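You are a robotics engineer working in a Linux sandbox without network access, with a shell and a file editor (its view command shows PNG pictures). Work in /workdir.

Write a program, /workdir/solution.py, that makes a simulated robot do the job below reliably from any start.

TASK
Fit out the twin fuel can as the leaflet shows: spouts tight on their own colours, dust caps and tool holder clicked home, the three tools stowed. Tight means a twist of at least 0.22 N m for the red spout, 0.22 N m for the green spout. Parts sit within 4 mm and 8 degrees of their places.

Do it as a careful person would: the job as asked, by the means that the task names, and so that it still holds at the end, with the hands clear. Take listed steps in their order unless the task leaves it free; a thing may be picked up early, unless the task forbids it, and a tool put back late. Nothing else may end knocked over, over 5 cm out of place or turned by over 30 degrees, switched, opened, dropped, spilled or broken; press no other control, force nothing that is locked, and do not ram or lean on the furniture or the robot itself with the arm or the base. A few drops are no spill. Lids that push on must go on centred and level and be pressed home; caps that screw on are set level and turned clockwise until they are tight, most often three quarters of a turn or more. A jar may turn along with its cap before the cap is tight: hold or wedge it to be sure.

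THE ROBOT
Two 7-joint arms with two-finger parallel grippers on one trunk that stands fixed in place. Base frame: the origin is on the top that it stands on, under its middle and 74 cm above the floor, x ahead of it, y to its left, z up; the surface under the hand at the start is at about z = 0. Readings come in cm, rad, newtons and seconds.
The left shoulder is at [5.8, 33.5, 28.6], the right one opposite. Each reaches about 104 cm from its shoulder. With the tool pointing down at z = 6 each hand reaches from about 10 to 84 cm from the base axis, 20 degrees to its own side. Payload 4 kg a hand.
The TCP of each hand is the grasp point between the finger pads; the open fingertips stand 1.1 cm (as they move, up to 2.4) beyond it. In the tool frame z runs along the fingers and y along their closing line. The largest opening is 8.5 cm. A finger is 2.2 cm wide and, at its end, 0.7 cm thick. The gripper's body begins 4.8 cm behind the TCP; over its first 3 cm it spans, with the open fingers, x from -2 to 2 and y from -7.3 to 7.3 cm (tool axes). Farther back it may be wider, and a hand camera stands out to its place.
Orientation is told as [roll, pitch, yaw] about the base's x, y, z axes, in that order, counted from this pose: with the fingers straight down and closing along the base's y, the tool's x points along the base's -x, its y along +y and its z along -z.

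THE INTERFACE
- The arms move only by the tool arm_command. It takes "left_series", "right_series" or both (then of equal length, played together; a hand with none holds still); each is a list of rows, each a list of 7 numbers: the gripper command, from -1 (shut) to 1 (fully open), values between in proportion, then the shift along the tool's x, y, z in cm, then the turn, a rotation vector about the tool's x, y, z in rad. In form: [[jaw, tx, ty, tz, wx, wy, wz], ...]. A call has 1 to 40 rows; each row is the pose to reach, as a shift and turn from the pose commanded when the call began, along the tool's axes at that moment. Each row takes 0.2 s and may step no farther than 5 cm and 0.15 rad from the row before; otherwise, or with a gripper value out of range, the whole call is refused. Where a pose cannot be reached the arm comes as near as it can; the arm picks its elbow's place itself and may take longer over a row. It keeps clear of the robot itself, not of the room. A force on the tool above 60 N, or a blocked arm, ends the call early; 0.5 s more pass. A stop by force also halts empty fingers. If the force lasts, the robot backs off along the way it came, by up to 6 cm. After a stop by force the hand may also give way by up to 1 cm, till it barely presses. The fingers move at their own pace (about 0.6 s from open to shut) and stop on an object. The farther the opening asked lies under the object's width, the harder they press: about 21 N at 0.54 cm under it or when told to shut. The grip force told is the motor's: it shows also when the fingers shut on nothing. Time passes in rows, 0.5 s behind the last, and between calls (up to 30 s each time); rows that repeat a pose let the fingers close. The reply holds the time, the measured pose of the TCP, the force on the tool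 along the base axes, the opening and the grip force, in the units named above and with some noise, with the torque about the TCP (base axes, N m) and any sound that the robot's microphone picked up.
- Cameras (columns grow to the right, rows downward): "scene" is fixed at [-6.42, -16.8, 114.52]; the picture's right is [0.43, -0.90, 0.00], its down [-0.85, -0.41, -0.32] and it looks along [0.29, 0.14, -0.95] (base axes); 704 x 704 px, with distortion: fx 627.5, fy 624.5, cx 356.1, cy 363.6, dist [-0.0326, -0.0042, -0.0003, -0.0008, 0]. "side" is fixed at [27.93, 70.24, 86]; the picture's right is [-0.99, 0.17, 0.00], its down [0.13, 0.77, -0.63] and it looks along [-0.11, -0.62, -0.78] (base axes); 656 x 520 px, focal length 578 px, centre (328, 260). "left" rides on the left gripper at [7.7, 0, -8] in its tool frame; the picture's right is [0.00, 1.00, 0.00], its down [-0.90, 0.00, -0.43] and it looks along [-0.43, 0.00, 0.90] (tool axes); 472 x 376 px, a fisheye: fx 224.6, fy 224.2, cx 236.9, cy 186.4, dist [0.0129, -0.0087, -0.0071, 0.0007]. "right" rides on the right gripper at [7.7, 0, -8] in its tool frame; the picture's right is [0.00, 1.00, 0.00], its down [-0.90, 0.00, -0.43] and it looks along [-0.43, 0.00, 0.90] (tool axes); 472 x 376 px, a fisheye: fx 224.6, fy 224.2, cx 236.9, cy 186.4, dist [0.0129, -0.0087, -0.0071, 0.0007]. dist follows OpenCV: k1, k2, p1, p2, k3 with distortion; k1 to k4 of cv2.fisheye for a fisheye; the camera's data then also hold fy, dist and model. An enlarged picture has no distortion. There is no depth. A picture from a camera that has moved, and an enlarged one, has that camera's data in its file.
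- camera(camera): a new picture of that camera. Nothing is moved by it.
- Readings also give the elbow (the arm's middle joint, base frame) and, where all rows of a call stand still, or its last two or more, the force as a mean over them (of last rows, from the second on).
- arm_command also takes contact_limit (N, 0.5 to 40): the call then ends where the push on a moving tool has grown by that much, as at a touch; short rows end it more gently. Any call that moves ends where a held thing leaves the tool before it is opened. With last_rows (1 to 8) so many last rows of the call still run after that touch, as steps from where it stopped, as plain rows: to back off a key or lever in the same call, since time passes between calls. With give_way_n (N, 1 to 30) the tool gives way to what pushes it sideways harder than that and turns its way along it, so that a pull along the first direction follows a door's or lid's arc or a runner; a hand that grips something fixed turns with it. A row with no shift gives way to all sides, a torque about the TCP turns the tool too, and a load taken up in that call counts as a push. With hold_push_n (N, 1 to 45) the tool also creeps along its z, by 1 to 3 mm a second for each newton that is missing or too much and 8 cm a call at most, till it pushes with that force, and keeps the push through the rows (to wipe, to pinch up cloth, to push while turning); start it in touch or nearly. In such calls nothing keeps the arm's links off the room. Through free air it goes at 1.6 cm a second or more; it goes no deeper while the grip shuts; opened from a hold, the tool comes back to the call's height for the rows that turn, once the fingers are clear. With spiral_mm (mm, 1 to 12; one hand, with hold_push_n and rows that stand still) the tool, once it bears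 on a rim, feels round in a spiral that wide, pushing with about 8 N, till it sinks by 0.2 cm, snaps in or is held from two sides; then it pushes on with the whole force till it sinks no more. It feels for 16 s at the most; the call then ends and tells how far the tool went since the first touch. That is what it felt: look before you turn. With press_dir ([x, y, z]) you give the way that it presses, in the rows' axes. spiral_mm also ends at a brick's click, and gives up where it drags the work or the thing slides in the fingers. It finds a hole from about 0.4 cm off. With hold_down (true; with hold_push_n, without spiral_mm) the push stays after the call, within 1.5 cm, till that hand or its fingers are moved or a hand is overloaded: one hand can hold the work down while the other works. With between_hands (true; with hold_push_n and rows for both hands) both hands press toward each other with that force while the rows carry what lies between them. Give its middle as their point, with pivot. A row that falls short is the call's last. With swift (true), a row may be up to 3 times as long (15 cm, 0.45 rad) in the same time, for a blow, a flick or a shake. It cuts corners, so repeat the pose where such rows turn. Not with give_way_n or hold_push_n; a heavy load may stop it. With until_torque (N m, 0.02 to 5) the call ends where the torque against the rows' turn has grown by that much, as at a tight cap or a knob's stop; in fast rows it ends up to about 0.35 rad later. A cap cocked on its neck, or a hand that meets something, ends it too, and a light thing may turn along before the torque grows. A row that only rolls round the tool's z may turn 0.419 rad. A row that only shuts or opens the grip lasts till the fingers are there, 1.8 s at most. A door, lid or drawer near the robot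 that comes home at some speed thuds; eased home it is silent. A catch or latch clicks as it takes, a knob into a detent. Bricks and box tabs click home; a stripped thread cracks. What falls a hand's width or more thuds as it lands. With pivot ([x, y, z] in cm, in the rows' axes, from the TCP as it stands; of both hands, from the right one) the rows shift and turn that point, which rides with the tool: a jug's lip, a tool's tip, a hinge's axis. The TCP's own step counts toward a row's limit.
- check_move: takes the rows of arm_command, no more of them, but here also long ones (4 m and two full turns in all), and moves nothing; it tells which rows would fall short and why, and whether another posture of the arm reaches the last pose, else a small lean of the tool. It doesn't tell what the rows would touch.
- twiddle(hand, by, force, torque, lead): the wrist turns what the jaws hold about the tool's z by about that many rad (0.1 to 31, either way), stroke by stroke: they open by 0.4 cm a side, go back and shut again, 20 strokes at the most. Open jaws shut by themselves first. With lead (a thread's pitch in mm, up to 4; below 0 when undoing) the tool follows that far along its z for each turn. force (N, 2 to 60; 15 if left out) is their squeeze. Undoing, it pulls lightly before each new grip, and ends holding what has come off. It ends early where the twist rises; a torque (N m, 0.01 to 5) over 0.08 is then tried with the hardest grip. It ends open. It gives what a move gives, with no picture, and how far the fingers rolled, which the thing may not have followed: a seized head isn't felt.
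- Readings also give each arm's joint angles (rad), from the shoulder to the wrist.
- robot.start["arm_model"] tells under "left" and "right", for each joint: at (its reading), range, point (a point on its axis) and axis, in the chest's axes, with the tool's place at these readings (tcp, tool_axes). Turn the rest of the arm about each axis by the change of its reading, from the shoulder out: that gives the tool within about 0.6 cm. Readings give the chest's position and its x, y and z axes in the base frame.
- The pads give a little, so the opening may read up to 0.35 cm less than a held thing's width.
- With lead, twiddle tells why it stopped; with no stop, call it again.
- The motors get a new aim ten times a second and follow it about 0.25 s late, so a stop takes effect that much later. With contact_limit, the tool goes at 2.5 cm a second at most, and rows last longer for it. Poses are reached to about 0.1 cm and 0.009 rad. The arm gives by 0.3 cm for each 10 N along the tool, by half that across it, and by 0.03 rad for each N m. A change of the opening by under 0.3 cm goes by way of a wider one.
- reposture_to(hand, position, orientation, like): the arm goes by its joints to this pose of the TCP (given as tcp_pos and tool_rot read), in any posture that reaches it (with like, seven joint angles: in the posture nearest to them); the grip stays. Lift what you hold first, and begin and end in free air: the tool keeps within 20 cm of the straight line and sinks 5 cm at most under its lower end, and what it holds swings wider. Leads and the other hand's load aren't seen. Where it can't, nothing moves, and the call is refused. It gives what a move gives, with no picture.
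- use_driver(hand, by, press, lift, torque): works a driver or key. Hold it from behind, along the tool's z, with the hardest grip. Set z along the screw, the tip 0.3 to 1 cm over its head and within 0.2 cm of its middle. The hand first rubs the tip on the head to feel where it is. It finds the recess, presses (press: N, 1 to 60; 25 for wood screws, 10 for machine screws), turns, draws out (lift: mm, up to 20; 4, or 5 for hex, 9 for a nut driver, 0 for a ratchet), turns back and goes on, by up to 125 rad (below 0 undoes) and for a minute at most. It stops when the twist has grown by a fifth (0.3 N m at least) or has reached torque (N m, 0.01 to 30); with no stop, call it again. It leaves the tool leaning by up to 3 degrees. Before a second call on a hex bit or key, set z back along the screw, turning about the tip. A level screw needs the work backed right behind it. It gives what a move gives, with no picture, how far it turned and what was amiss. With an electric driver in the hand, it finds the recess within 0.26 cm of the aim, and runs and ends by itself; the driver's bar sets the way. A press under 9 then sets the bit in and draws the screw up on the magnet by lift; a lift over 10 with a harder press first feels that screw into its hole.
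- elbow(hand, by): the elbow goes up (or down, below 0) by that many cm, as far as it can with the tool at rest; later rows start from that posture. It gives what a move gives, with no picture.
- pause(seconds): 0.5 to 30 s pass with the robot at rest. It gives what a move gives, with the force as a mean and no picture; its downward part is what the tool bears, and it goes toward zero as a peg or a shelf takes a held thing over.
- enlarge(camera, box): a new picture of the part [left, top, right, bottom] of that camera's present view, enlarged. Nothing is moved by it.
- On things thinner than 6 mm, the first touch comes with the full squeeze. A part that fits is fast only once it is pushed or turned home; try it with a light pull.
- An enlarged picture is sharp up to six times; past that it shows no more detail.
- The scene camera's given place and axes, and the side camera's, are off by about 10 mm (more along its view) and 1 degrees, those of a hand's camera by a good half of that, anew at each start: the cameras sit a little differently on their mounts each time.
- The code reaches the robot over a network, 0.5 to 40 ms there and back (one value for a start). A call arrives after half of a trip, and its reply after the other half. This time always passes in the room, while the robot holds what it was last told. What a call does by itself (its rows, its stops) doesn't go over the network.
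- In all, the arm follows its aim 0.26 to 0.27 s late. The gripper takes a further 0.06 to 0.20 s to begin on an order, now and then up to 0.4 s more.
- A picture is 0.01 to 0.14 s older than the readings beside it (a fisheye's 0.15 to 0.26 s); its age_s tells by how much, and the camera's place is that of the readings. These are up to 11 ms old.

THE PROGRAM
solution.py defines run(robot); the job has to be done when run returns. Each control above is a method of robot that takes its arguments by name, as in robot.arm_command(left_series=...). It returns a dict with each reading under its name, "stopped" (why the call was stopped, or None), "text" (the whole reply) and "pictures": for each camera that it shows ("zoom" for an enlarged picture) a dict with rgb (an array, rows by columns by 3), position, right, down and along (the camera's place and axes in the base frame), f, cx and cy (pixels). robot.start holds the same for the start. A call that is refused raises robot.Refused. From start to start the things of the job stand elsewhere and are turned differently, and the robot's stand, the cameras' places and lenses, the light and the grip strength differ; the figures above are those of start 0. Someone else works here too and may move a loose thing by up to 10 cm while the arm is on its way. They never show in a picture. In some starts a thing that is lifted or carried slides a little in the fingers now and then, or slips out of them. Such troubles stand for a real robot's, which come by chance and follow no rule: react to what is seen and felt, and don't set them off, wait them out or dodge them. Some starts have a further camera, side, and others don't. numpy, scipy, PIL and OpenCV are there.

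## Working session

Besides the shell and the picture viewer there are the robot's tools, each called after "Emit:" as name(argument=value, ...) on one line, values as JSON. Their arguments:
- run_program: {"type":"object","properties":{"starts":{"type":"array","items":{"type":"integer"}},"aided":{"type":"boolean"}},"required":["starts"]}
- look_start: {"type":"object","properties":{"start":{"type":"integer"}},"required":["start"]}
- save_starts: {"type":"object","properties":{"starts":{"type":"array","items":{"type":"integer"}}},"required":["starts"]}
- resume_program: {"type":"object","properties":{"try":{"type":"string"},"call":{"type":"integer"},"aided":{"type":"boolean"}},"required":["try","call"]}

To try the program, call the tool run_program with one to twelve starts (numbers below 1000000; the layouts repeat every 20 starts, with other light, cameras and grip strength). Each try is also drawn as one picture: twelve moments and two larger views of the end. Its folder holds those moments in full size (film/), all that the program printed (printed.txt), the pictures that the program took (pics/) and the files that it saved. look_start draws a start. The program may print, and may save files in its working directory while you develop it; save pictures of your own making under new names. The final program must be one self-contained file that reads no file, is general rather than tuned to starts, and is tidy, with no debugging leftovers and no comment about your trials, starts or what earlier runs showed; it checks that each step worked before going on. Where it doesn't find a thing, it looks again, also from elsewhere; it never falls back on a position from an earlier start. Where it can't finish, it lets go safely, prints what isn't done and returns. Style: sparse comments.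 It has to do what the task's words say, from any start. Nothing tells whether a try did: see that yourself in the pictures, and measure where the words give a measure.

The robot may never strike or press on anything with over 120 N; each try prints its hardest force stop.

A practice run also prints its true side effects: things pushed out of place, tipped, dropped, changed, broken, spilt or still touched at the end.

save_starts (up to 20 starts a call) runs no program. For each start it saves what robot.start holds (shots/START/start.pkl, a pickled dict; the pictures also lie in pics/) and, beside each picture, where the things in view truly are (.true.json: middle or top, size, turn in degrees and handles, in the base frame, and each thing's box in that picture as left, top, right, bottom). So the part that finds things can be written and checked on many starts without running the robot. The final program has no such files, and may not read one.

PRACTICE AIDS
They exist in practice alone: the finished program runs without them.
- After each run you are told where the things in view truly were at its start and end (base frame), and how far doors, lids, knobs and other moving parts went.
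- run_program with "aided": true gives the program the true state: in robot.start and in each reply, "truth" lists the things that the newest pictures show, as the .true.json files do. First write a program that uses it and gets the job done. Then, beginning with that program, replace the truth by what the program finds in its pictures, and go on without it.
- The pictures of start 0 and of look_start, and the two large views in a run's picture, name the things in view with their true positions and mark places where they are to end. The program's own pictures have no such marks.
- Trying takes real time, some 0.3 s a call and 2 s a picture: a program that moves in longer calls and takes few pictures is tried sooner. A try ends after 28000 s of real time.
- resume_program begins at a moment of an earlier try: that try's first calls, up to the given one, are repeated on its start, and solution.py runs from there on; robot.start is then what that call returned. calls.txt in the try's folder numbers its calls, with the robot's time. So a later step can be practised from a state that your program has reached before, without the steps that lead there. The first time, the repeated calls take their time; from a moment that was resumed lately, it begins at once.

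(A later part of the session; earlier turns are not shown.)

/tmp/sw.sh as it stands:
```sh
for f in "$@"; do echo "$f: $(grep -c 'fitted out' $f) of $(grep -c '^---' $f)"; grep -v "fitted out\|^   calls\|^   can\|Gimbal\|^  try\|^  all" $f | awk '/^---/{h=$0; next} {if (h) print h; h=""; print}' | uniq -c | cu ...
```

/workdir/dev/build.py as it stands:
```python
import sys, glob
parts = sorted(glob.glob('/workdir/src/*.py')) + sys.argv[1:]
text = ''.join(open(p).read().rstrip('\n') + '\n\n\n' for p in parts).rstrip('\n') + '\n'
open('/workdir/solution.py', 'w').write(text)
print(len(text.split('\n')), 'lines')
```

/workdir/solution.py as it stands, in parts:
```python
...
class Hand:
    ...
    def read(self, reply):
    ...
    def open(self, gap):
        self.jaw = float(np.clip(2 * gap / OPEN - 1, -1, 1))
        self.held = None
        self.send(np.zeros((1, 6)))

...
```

```bash
cd /workdir; cat src/70_job.py
```

```text
# ---------------------------------------------------------------- the job

LIFT = 12.0
LOOK_HEIGHT = 4.5
EASING = np.array([0.9, 0.7, 0.5, 0.35, 0.2, 0.05, -0.1, -0.3, -0.6, -1.0, -1.5])
SCREW_PUSH, TIGHTENING_PUSH = 8, 13
TWIST_AIM, TWIST_ENOUGH = 0.38, 0.3
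TIGHTENING = 0.3
PULL, STEADYING = 15, 38
CAN_LEEWAY = 4.2
TOOLS = (HOLDER, WEDGE, CRAYON, SPANNER)


class Step:
    """A part, its seat on the can, and how far above the seat the two first meet."""

    def __init__(self, thing, seat, entry):
        self.thing, self.seat, self.entry = thing, seat, entry
        self.attempts = 0
        self.brought = self.fast = False


class Job:
    def __init__(self, robot):
        self.room = room = Room()
        self.hands = Hand(robot, room, "left", 1), Hand(robot, room, "right", -1)
        self.hands[0].other, self.hands[1].other = self.hands[::-1]
        self.scout = Scout(room, *self.hands)
        self.unseen = room.add("unseen things", UNSEEN, None, np.eye(4))
        self.wall, self.leaflet = room.add("wall", WALL), room.add("leaflet", LEAFLET)
        self.can = room.add("can", CAN)
        self.can_home = None
        self.random, self.unrest = np.random.default_rng(0), 0.0
        self.misses = collections.Counter()
        self.trays = [room.add("blue tray", BLUE_TRAY, "blue"),
                      room.add("tool tray", TOOL_TRAY, "beige")]
        self.steps = []
        for name, shape, colour, height, entry in (
                ("sealing ring", RING, "black", 16.75, 2.45),
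                ("strainer", STRAINER, "white", 16.38, 2.85),
                ("spout", SPOUT, None, 17.4, 2.6),
                ("dust cap", CAP, None, 25.85, 1.55)):
            for side, x in NECK_X.items():
                thing = room.add(f"{name} of the {side} side", shape, colour or side)
                self.steps.append(Step(thing, shift(x, 0, height), entry))
        for name, shape, colour, seat, entry in (
                ("tool holder", HOLDER, "black", shift(), 6.7),
                ("wedge", WEDGE, "orange", shift(0, 0, 3.0), 6.8),
                ("crayon", CRAYON, "blue", shift(4.5, 0, 3.05), 6.75),
                ("spanner", SPANNER, "black", shift(-4.5, 0, 0.65), 9.15)):
            self.steps.append(Step(room.add(name, shape, colour), HOLDER_SEAT @ seat, entry))

    def run(self):
        try:
            self.persist(self.survey)
            for step in self.steps:
                self.persist(self.install, step)
            self.persist(self.put_back, tries=3)
        except Exception as error:
            print("Giving up:", error)
        for hand in self.hands:
            try:
                self.clear(hand)
            except Trouble as trouble:
                print(f"The {hand.name} hand is not clear:", trouble)
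        missing = [step.thing.name for step in self.steps if step.thing.seat is None]
        print("Not fitted: " + ", ".join(missing) if missing else "The can is fitted out.")

    def persist(self, action, *arguments, tries=8):
        for remaining in reversed(range(tries)):
            try:
                for hand in self.hands:
                    self.withdraw(hand)
                return action(*arguments)
            except (Trouble, ValueError) as trouble:
                if not remaining:
                    raise
                print("Trying again:", trouble)

    def clear(self, hand):
        self.withdraw(hand)
        for step in self.steps:
            if step.thing is hand.held:
                self.set_down(hand, step)
        hand.park()

    def withdraw(self, hand):
        """Straight up from among the things; empty fingers open first."""
        if not hand.held and hand.gap < 0.5:
            hand.open(3.0)
        lifts = np.arange(0, 16.0)
        free = self.room.clearance(hand.tool_balls(shift(z=lifts) @ hand.pose), floor=TRAVEL_FLOOR)
        height = lifts[np.argmax(np.minimum(free, 1.0))]
        if height:
            hand.rise(height)

    def survey(self):
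        scout, views = self.scout, []
        for stations in (STATIONS, MORE_STATIONS):
            views += scout.wide_views(stations)
            if scout.identify(self.can, views):
                break
        else:
            raise Trouble("the can is nowhere to be seen")
        for hand in self.hands:
            scout.calibrate(hand, self.can, views)
        self.can_home = self.can.pose
        scout.find_furniture(self.wall, self.leaflet, views)
        things = self.trays + sorted((step.thing for step in self.steps),
                                     key=lambda thing: -np.prod(thing.shape.high - thing.shape.low))
        for thing in things:
            thing.put(None)
        missing = [thing for thing in things if not scout.identify(thing, views)]
        if missing:
            views += scout.wide_views(MORE_STATIONS)
            for thing in missing:
                scout.identify(thing, views)
        self.unseen.put(None)

    def install(self, step):
        """Takes the step up from wherever its part now is."""
        thing = step.thing
        self.unrest = 0.5 * step.attempts
        step.attempts += 1
        self.find_can()
        hand = next((hand for hand in self.hands if hand.held), None)
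        if hand and step.attempts % 4 == 0:
            self.set_down(hand, step)
            hand = None
        if not hand:
            self.locate(step)
        if hand or not self.mounted(step):
            hand = self.place(hand or self.fetch(step), step)
        if thing.shape is SPOUT and not step.fast:
            self.run_down(step)
            hand = self.tighten(step)
        if hand and not self.glance(hand, step):
            self.locate(step)
            if not self.sits(step, 0.5, 0.15):
                step.fast = False
                raise Trouble(f"the {thing.name} does not sit in its place")
        thing.seat = step.seat if step.fast else inv(self.can.pose) @ thing.pose
        thing.put(self.can.pose @ thing.seat)
        self.can.riders.append(thing)

    # Looking

    def lose_can(self):
        self.can.put(None)
        self.unseen.put(shift(z=7))
        raise Trouble("the can is not where it was")

    def find_can(self):
        if self.can.pose is None:
            self.scout.seek(self.can)
            self.unseen.put(None)
            if self.can_strayed()[0] > CAN_LEEWAY + 1.5:
                self.can_home = self.can.pose

    def can_strayed(self):
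        """How far the can is shifted and turned from where it stood."""
        can, home = self.can, self.can_home
        return norm(can.middle() - can.middle(home)), angle_between(can.pose[:3, 0], home[:3, 0])

    def locate(self, step):
        """Makes sure of where the part is; one that was brought to its seat is looked for there."""
        thing = step.thing
        if step.brought:
            thing.put(None)
            if not self.scout.inspect(self.can):
                self.lose_can()
            thing.put(shift(z=0.3) @ self.can.pose @ step.seat)
        doubtful = step.attempts > 1 or step.brought or thing.shape in TOOLS
        if thing.pose is None or doubtful and not self.scout.inspect(thing):
            step.brought = step.fast = False
            self.scout.seek(thing)

    def seat_near(self, step, pose):
        """The part's seat, turned as much like the pose as its shape allows."""
        seat = self.can.pose @ step.seat
        if step.thing.shape.round:
            return aligned(pose, seat)
        frames = spins_of(step.thing.shape, seat)
        return frames[(frames[:, :3, 0] @ pose[:3, 0]).argmax()]

    def sits(self, step, distance, angle, height=0.0):
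        thing = step.thing
        seat = self.seat_near(step, thing.pose)
        off = thing.middle() - thing.middle(seat)
        off[2] -= np.clip(off[2], 0, height)
        return norm(off) < distance and norm(vector_of(inv(seat) @ thing.pose)[3:]) < angle

    def mounted(self, step):
        """Whether the part is on its seat as well as bringing it there again would make it."""
        if step.thing.shape is SPOUT:
            return self.sits(step, 0.7, 0.15, 1.0)
        return self.sits(step, 0.5, 0.15) and (step.fast or step.thing.shape not in (CAP, HOLDER))

    def can_views(self, hand, step):
        mouth = carry(self.can.pose @ step.seat, np.array([[0, 0, step.entry - 0.7]]))[0]
        return [hand.picture(round_about(mouth, 4.5)), self.can_view(hand)]

    def can_view(self, hand):
        return hand.picture(carry(self.can.pose, grid([-14, 14], [-11, 7], [16])))

    def glance(self, hand, step):
        """Whether the hand that has just let go sees the part in its place."""
        thing, can = step.thing, self.can
        views = [self.scout.picture_of(hand, thing, thing.pose, 1.5), self.can_view(hand)]
        if thing.shape is SPOUT:
            dragged = turn_about(can.pose @ step.seat, span(0.18, 0.015) - 0.15) @ can.pose
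            can.put(favourite(self.room, can, views, dragged, 0.25))
        if not self.scout.confirm(can, views, 0.6):
            return False
        seat = self.seat_near(step, thing.pose)
        spread = np.repeat([0.25, 0.05], 3)
        fit = Fit(self.room, thing, views, seat, shift(*thing.middle(seat)), spread)
        thing.put(fit.pose)
        return fit.support > 0.65 and self.sits(step, 0.33, 0.11)

    # Planning

    def present_grip(self, hand):
        grip = Grip(np.eye(4), hand.width, 0.0, 0.0)
        grip.pose = inv(hand.hold)
        return grip

    def ways_in(self, hand, step, grips, slacks=(0.3,)):
        """How the hand can bring the part to within a slack of its seat with each of the grips."""
        frames = compose(shift(z=slacks), spins_of(step.thing.shape, self.can.pose @ step.seat))
        return reaches(hand, step.thing, frames, grips, (0.9,), step.entry + LOOK_HEIGHT)

    def workable(self, step, picking=False):
        """Whether a hand gets to the part's seat and, with picking, to the part."""
        grips = [COLLAR_GRIP] if step.thing.shape is SPOUT else grips_of(step.thing.shape)
        return (any(any(self.ways_in(hand, step, grips)) for hand in self.hands)
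                and (not picking or bool(self.picks(step.thing, LIFT))))

    def picks(self, thing, height, grips=None, swings=STILL):
        """Hands, grips and reaches to pick the thing up, best first; failures vary the order."""
        grips, frames = grips or grips_of(thing.shape), spins_of(thing.shape, thing.pose)
        picks = []
        for hand in self.hands:
            found = reaches(hand, thing, frames, grips, (2.0, 1.1), height, swings)
            picks += [(hand, grip, reach) for grip, reach in zip(grips, found) if reach]
        for _, grip, reach in picks:
            reach.cost += self.misses[thing, grip] + self.random.uniform(0, self.unrest)
        return sorted(picks, key=lambda pick: pick[1].cost + pick[2].cost)

    def handover(self, giver, step, given, ways):
        """The cheapest grip with which the other hand can take the part, and their meeting."""
        costs = {grip: grip.cost + way.cost + 2 * grip.lean ** 2
                 for grip, way in ways.items() if way}
        for grip in sorted(costs, key=costs.get)[:8]:
            takes = passable(step.thing.shape, given, grip)
            met = len(takes) and meeting(giver, giver.other, given.pose, takes)
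            if met:
                return grip, met
        return None

    def landing(self, hand, thing, grip, rests):
        """How the hand can set the thing down on a free spot, in the first rest that works."""
        spots = grid(np.arange(18, 56, 4.0), np.arange(-40, 46, 4.0), [0.0], [0.0])
        size = norm(thing.shape.high - thing.shape.low) / 2
        free = self.room.clearance(spots[:, None], [thing], size + 4, -np.inf) - size
        spots = spots[np.argsort(norm(spots[:, :2] - (38, 0), axis=1) / 10 - free)[:6], :3]
        for rest, slack in itertools.product(rests, (0.3, 0.8, 1.6)):
            spins = np.array([rest, *spins_of(thing.shape, rest)[:2]])
            frames = compose(shift(*spots.T) @ shift(z=slack), turn("z", ring_of(12)), spins)
            reach, = reaches(hand, thing, frames, [grip], (1.1,), LIFT)
            if reach:
                return reach
        return None

    def choose(self, step):
        """The best pick: straight to the seat, else by the other hand, else by way of the table."""
        thing = step.thing
        grips, picks = grips_of(thing.shape), self.picks(thing, LIFT)
        ways = {hand: dict(zip(grips, self.ways_in(hand, step, grips))) for hand in self.hands}
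        direct = {(hand, grip, reach): grip.cost + reach.cost + ways[hand][grip].cost
                  for hand, grip, reach in picks if ways[hand][grip]}
        if min(direct.values(), default=np.inf) > 3.5:
            for hand, grip, reach in picks[:60]:
                if self.handover(hand, step, grip, ways[hand.other]):
                    return hand, grip, reach
        if direct:
            return min(direct, key=direct.get)
        for rest in rests_of(thing.shape):
            for hand, grip, reach in picks[:20]:
                if self.landing(hand, thing, grip, [rest]):
                    return hand, grip, reach
        raise Trouble(f"no hand can bring the {thing.name} to its place")

    # Picking up and setting down

    def fetch(self, step):
        thing = step.thing
        if not step.brought and not self.workable(step, step.attempts > 2):
            self.make_room(step)
        tray = self.astride(thing)
        if tray:
            hand = self.unwedge(thing, tray)
        else:
            hand, grip, reach = self.choose(step)
            self.grasp(hand, thing, grip, reach)
        if step.brought and self.resists(hand):
            step.fast = thing.shape in (CAP, HOLDER)
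            self.let_go(hand)
            raise Trouble(f"the {thing.name} does not come out of its seat")
        step.brought = step.fast = False
        self.lift(hand)
        self.scout.feel(hand)
        return hand

    def lift(self, hand):
        """Lifts the held part; a light one that weighs too much is put back."""
        thing, start = hand.held, hand.pose
        for height, pace in ((2.5, 0.5), (LIFT, 1.0)):
            hand.glide(shift(z=height) @ start, pace)
            hand.rest(1.5)
            if thing.shape in (RING, STRAINER, CAP) and hand.force[2] < -0.9:
                hand.move(start, 0.3, contact_limit=4)
                self.let_go(hand)
                raise Trouble(f"something clings to the {thing.name}")

    def astride(self, thing):
        """The tray over whose rim a cap is wedged, if it is."""
        for tray in self.trays:
            if thing.shape is CAP and tray.pose is not None and tilt_of(thing.pose) < 0.4:
                margins = tray.shape.high - np.abs((inv(tray.pose) @ thing.pose)[:3, 3])
                if -0.7 < margins[:2].min() < 1.2 and margins[2] > 0.2:
                    return tray
        return None

    def steadying(self, hand, reach, tray):
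< truncated lines 336-369 >
...r=hand.pose[2, :3].tolist())
            if hand.pose[2, 3] > start[2, 3] + 2.5:
                break
        else:
            self.push(hand, 1)
            self.let_go(hand, 3)
        other.rise(press.height)
        other.park()
        if not hand.held:
            raise Trouble(f"the {thing.name} does not come off the {tray.name}")
        return hand

    def resists(self, hand):
        """Whether the held thing stays put under a light pull."""
        hand.rest()
        return bool(hand.move(shift(z=0.8) @ hand.pose, 0.08, contact_limit=3.5))

    def grasp(self, hand, thing, grip, reach):
        scout = self.scout
        planned, hold = thing.pose, inv(reach.pose) @ thing.pose
        hand.other.park()
        hand.open(reach.opening)
        hand.travel(reach.joints)
        views = []
        for height in (reach.height,) if grip in NUT_GRIPS else (reach.height, 3.5):
            hand.glide(shift(z=height) @ thing.pose @ inv(hold))
            hand.rest()
            views.append(scout.picture_of(hand, thing, thing.pose, 1.5))
            if not (scout.confirm(thing, views[-1:], 1.2, known=True)
                    and scout.confirm(thing, views, 0.15, known=True)):
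                thing.put(None)
                raise Trouble(f"the {thing.name} is not where it was")
            if norm(thing.middle() - thing.middle(planned)) > 0.8:
                raise Trouble(f"the {thing.name} has moved")
        goal = thing.pose @ inv(hold)
        self.misses[thing, grip] += 1
        hand.settle(shift(z=3.5) @ goal, tolerance=0.08)
        if hand.move(goal, 0.4, contact_limit=6) and hand.pose[2, 3] > goal[2, 3] + 0.2:
            raise Trouble(f"the fingers touched on the way to the {thing.name}")
        hand.settle(goal)
        self.take(hand, thing, grip, thing.pose)
        self.misses[thing, grip] -= 1

    def take(self, hand, thing, grip, pose):
        hold = inv(hand.pose) @ pose
        hand.shut()
        if abs(hand.gap - grip.width) > 0.25 + 0.05 * grip.width:
            hand.open(grip.width + 1.1)
            raise Trouble(f"the fingers missed the {thing.name}")
        if thing.shape.round:
            hold = hold @ turn("z", np.arctan2(-hold[1, 0], hold[1, 1]))
        centre = hold if thing.shape.round else hold @ grip.pose
        hand.held, hand.hold, hand.width = thing, shift(y=-centre[1, 3]) @ hold, hand.gap
        thing.put(None)

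    def let_go(self, hand, height=7):
        thing, pose = hand.held, hand.held_pose()
        hand.open(hand.width + 1.0)
        thing.put(pose)
        hand.rise(height)
        hand.rest()

    def set_down(self, hand, step):
        thing = hand.held
        rests = [*rests_of(thing.shape), resting(thing.shape, DOWN @ hand.hold)]
        reach = self.landing(hand, thing, self.present_grip(hand), rests)
        if not reach:
            raise Trouble(f"there is no spot to set the {thing.name} down")
        step.brought = False
        hand.other.park()
        hand.travel(reach.joints)
        hand.glide(shift(z=1.5) @ reach.pose)
        hand.settle(shift(z=1.5) @ reach.pose, tolerance=0.1)
        hand.move(shift(z=-1.8) @ reach.pose, 0.2, contact_limit=3)
        self.let_go(hand, LIFT)
        thing.put(shift(z=-carry(thing.pose, thing.shape.outline)[:, 2].min()) @ thing.pose)

    def regrip(self, hand, step):
        self.set_down(hand, step)
        self.locate(step)
        return self.fetch(step)

    def pass_over(self, giver, step):
        """Gives the part to the other hand, if that can take it to its seat."""
        thing, taker = step.thing, giver.other
        grips = grips_of(thing.shape)
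        ways = dict(zip(grips, self.ways_in(taker, step, grips)))
        plan = self.handover(giver, step, self.present_grip(giver), ways)
        if not plan:
            return None
        grip, (giving, taking, take) = plan
        taker.park()
        giver.travel(giving)
        taker.open(grip.width + 2)
        taker.travel(taking)
        taker.rest()
        self.scout.feel(giver, taker)
        goal = giver.held_pose() @ take
        taker.glide(goal @ shift(z=-2.5))
        taker.settle(goal @ shift(z=-2.5), tolerance=0.06)
        taker.move(goal, 0.4, contact_limit=6)
        taker.settle(goal)
        self.take(taker, thing, grip, giver.held_pose())
        giver.open(giver.width + 2)
        giver.glide(giver.pose @ BACK)
        giver.rest()
        self.scout.feel(taker, giver)
        giver.park()
        return taker

    def make_room(self, step):
        """Shifts the can a little, so that the remaining seats can be reached."""
        can, start = self.can, self.can.pose
        remaining = self.steps[self.steps.index(step):]
        goals = shift(*circle(CAN_LEEWAY, 0, step=9)[:, :3].T) @ self.can_home
        free = self.room.clearance(placed(goals, CAN.balls()), [can, *can.riders], 20.0, -np.inf)
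        counts = np.zeros(len(goals))
        for number in np.flatnonzero(free > 0.3):
            can.put(goals[number])
            counts[number] = self.workable(step, True) and sum(map(self.workable, remaining))
        can.put(start)
        if not counts.any():
            raise Trouble(f"the {step.thing.name} or its seat is out of reach")
        self.move_can(goals[np.argmax(counts + 0.01 * free)])

    def put_back(self):
        """Brings the can back if the work has shifted or turned it far."""
        self.find_can()
        distance, angle = self.can_strayed()
        if distance > CAN_LEEWAY + 0.4 or angle > 0.42:
            self.move_can(self.can_home)

    def move_can(self, pose):
        picks = self.picks(self.can, 7.0)
        if not picks:
            raise Trouble("no hand reaches the can's handle")
        hand, grip, reach = picks[0]
        self.grasp(hand, self.can, grip, reach)
        goal = pose @ inv(hand.hold)
        try:
            hand.rise(0.8, 0.3)
            hand.glide(shift(z=0.8) @ goal, 0.4)
            hand.move(goal, 0.2, contact_limit=6)
        except Slipped:
            self.lose_can()
        finally:
            if hand.held:
                self.let_go(hand)
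        if not self.scout.inspect(self.can):
            self.lose_can()

    # Fitting

    def place(self, hand, step):
        """Puts the held part on its seat, changing hands or grips where it has to."""
        for _ in range(4):
            way, = self.ways_in(hand, step, [self.present_grip(hand)], (0.3, 0.65))
            if way:
                break
            hand = self.pass_over(hand, step) or self.regrip(hand, step)
        else:
            raise Trouble(f"the {step.thing.name} sits badly in the fingers")
        self.bring(hand, step, way)
        try:
            if step.thing.shape in (CAP, HOLDER):
                self.click(hand, step)
            else:
                enough = 1.3 if step.thing.shape is SPOUT else max(0.9, 0.2 * step.entry)
                self.insert(hand, step, enough)
        finally:
            if hand.held and self.height_of(hand, step) < step.entry:
                self.let_go(hand)
        return hand

    def aim(self, hand, step, height):
        """The tool's pose with the held part this far above its seat."""
        return shift(z=height) @ self.seat_near(step, hand.held_pose()) @ inv(hand.hold)

    def height_of(self, hand, step):
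        return hand.held_pose()[2, 3] - step.seat[2, 3]

    def bring(self, hand, step, way):
        """Brings the held part just above its seat, measured and lined up."""
        hand.other.park()
        hand.travel(way.joints)
        step.brought, views = True, []
        for height in (step.entry + LOOK_HEIGHT, step.entry + 1.2):
            hand.glide(self.aim(hand, step, height))
            hand.rest()
            self.scout.feel(hand)
            views += self.can_views(hand, step)
            if not self.scout.confirm(self.can, views, 0.3 if views[2:] else 1.2):
                self.lose_can()
        self.scout.line_up(self.can, self.can.pose @ step.seat @ shift(z=step.entry), views[::2])
        hand.settle(self.aim(hand, step, step.entry + 1.2), hand.hold[:3, 3], 0.06)

    def push(self, hand, force, steps=np.zeros((4, 6)), **options):
        down = (-hand.pose[2, :3]).tolist()
        return hand.send(steps, hold_push_n=force, press_dir=down, **options)

    def push_round(self, hand, force, frame, angles):
        """Turns the tool about the frame's z axis while it pushes down."""
        poses = inv(hand.pose) @ turn_about(frame, angles) @ hand.pose
        self.push(hand, force, [vector_of(pose) for pose in poses])

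    def lower(self, hand, step, height, force=4):
        """Straight down till the part is this far above its seat or touches; tells how far."""
        goal = shift(z=height - self.height_of(hand, step)) @ hand.pose
        hand.move(goal, 0.2, contact_limit=force)
        return self.height_of(hand, step)

    def ease_in(self, hand, step, enough):
        """Down in small steps, each lined up anew; tells whether the part got past the mouth."""
        for height in step.entry + EASING:
            if height < enough or hand.move(self.aim(hand, step, height), 0.2, contact_limit=2.5):
                break
        return self.height_of(hand, step) < step.entry - 0.45

    def feel_in(self, hand, step, enough):
        """Bears lightly on the neck with the ring and edges it toward the side where it bears."""
        slide = np.zeros(3)
        for _ in range(22):
            self.push(hand, 3, np.outer([0.5, 1, 1, 1], [*slide @ hand.pose[:3, :3], 0, 0, 0]))
            if self.height_of(hand, step) < enough or norm(hand.force[:2]) > 6:
                return
            x, y, _ = hand.torque_about(hand.held_pose()[:3, 3])
            slide = np.array([-y, x, 0]) * (hand.force[2] > 1) * 0.05 / max(np.hypot(x, y), 0.04)

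    def back_out(self, hand, step, reason):
        goal = shift(z=step.entry + 1.2 - self.height_of(hand, step)) @ hand.pose
        hand.move(goal, 0.3, contact_limit=4)
        raise Trouble(f"the {step.thing.name} {reason}")

    def insert(self, hand, step, enough):
        """Lowers the part, feeling for the way in where it catches."""
        if self.ease_in(hand, step, enough) and self.lower(hand, step, -0.3) < enough:
            return
        if step.thing.shape is RING:
            self.feel_in(hand, step, enough)
        else:
            self.push(hand, 6, spiral_mm=3)
        if self.height_of(hand, step) > enough and self.lower(hand, step, -0.3, 5) > enough:
            self.back_out(hand, step, "catches on its way in")

    def click(self, hand, step):
        clicks = hand.clicks
        self.insert(hand, step, 0.9)
        for force in (12, 18):
            self.push(hand, force, np.zeros((6, 6)))
            if hand.clicks > clicks:
                break
        else:
            self.push(hand, 1, np.zeros((8, 6)))
            if not self.resists(hand):
                self.back_out(hand, step, "does not click home")
        step.fast = True

    def take_spout(self, spout, *choices, swings=STILL):
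        """Grips the spout that stands on its neck, with the first choice of grips that works."""
        for grips, height in itertools.product(choices, (LIFT, 6.0)):
            for hand, grip, reach in self.picks(spout, height, grips, swings):
                self.grasp(hand, spout, grip, reach)
                return hand
        raise Trouble(f"no hand can turn the {spout.name}")

    def run_down(self, step):
        """Screws the spout down by its collar, stroke by stroke, until it bears on the ring."""
        hand = self.take_spout(step.thing, [COLLAR_GRIP])
        try:
            turned = 0.0
            while turned < 36:
                ahead = self.free_roll(hand, 1)
                turned += max(ahead, 1.0)
                self.push(hand, SCREW_PUSH)
                pace = 0.2 if self.height_of(hand, step) > 0.45 else 0.1
                if not self.roll(hand, ahead, pace, hold_push_n=SCREW_PUSH, until_torque=0.17):
                    self.wind_back(hand, step)
                elif self.height_of(hand, step) < 0.45:
                    return
                else:
                    self.roll(hand, -self.free_roll(hand, -1), 0.2, hold_push_n=2)
            if self.height_of(hand, step) > 0.45:
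                raise Trouble(f"the thread of the {step.thing.name} does not take")
        finally:
            if hand.held:
                self.let_go(hand)

    def tighten(self, step):
        """Takes the spout by its wide nut and turns it in small steps, measuring the twist."""
        swings = turn_about(step.thing.pose, np.linspace(0, -TIGHTENING, 3))
        hand = self.take_spout(step.thing, NUT_GRIPS, [COLLAR_GRIP], swings=swings)
        axis, twists = self.can.pose @ step.seat, []
        try:
            self.push(hand, TIGHTENING_PUSH)
            for _ in range(round(TIGHTENING / 0.03)):
                self.push_round(hand, TIGHTENING_PUSH, axis, [-0.015, -0.03, -0.03, -0.03])
                twists.append(hand.torque_about(axis[:3, 3])[2])
                hand.rest()
                twists.append(hand.torque_about(axis[:3, 3])[2])
                if len(twists) > 2 and np.mean(twists[-4:]) > TWIST_AIM:
                    break
            self.push(hand, 2)
            step.fast = np.mean(twists[-4:]) > TWIST_AIM or sorted(twists)[-3] > TWIST_ENOUGH
        finally:
            if hand.held:
                self.let_go(hand, LIFT)
        if not step.fast:
            raise Trouble(f"the {step.thing.name} does not come tight")
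        return hand

    def wind_back(self, hand, step):
        """Takes a new grip on the spout, as far back as the wrist goes."""
        thing, angle = hand.held, self.free_roll(hand, -1)
        self.push(hand, 2)
        pose = shift(z=self.height_of(hand, step)) @ self.can.pose @ step.seat
        hand.open(3.6)
        thing.put(pose)
        self.roll(hand, -angle)
        goal = aligned(hand.pose, pose @ COLLAR_GRIP.pose)
        hand.glide(goal)
        hand.settle(goal, tolerance=0.05)
        self.take(hand, thing, COLLAR_GRIP, pose)

    def free_roll(self, hand, sign):
        """How far the tool can roll about its own axis."""
        angles = sign * np.arange(0.2, 5.7, 0.2)
        balls = placed(hand.pose @ turn("z", angles), gripper_balls(3.6))
        good = self.room.clearance(balls) > 0.3
        good &= hand.side * sign * hand.joints[6] + np.abs(angles) < 2.8
        return 0.2 * np.cumprod(good).sum()

    def roll(self, hand, angle, pace=0.4, **options):
        count = int(abs(angle) / pace) + 1
        for done in range(0, count, 36):
            shares = np.arange(1, min(count - done, 36) + 1) / count
            stopped = hand.send([[0, 0, 0, 0, 0, angle * share] for share in (*shares, shares[-1])],
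                                **options)["stopped"]
            if stopped:
                return stopped
        return None


def run(robot):
    Job(robot).run()
```

```bash
cd /workdir; nproc; python dev/build.py; wc -l solution.py; grep -n "debug\|DEBUG\|log.txt\|open(" solution.py | head; python -c "import ast;ast.parse(open('solution.py').read())"; python -m pyflakes solution.py 2>&1 | head; cp solution.py /tmp/final_037.py; rm -rf /tmp/src_037; cp -r src /tmp/src_037; bash /tmp/sw.sh /tmp/sweep2.txt /tmp/sweep3.txt
```

```text
2
2433 lines
2432 solution.py
1129:    def open(self, gap):
1810:            hand.open(3.0)
2083:        other.open(0)
2110:        hand.open(reach.opening)
2136:            hand.open(grip.width + 1.1)
2146:        hand.open(hand.width + 1.0)
2182:        taker.open(grip.width + 2)
2192:        giver.open(giver.width + 2)
2404:        hand.open(3.6)
python3.13: No module named pyflakes
/tmp/sweep2.txt: 5 of 6
      1 --- 1104
      2 Trying again: no hand can bring the tool holder to its place
/tmp/sweep3.txt: 5 of 6
      1 --- 1103
      2 Trying again: no hand can bring the sealing ring of the green side to its place
      2 Trying again: no hand can bring the dust cap of the green side to its place
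```

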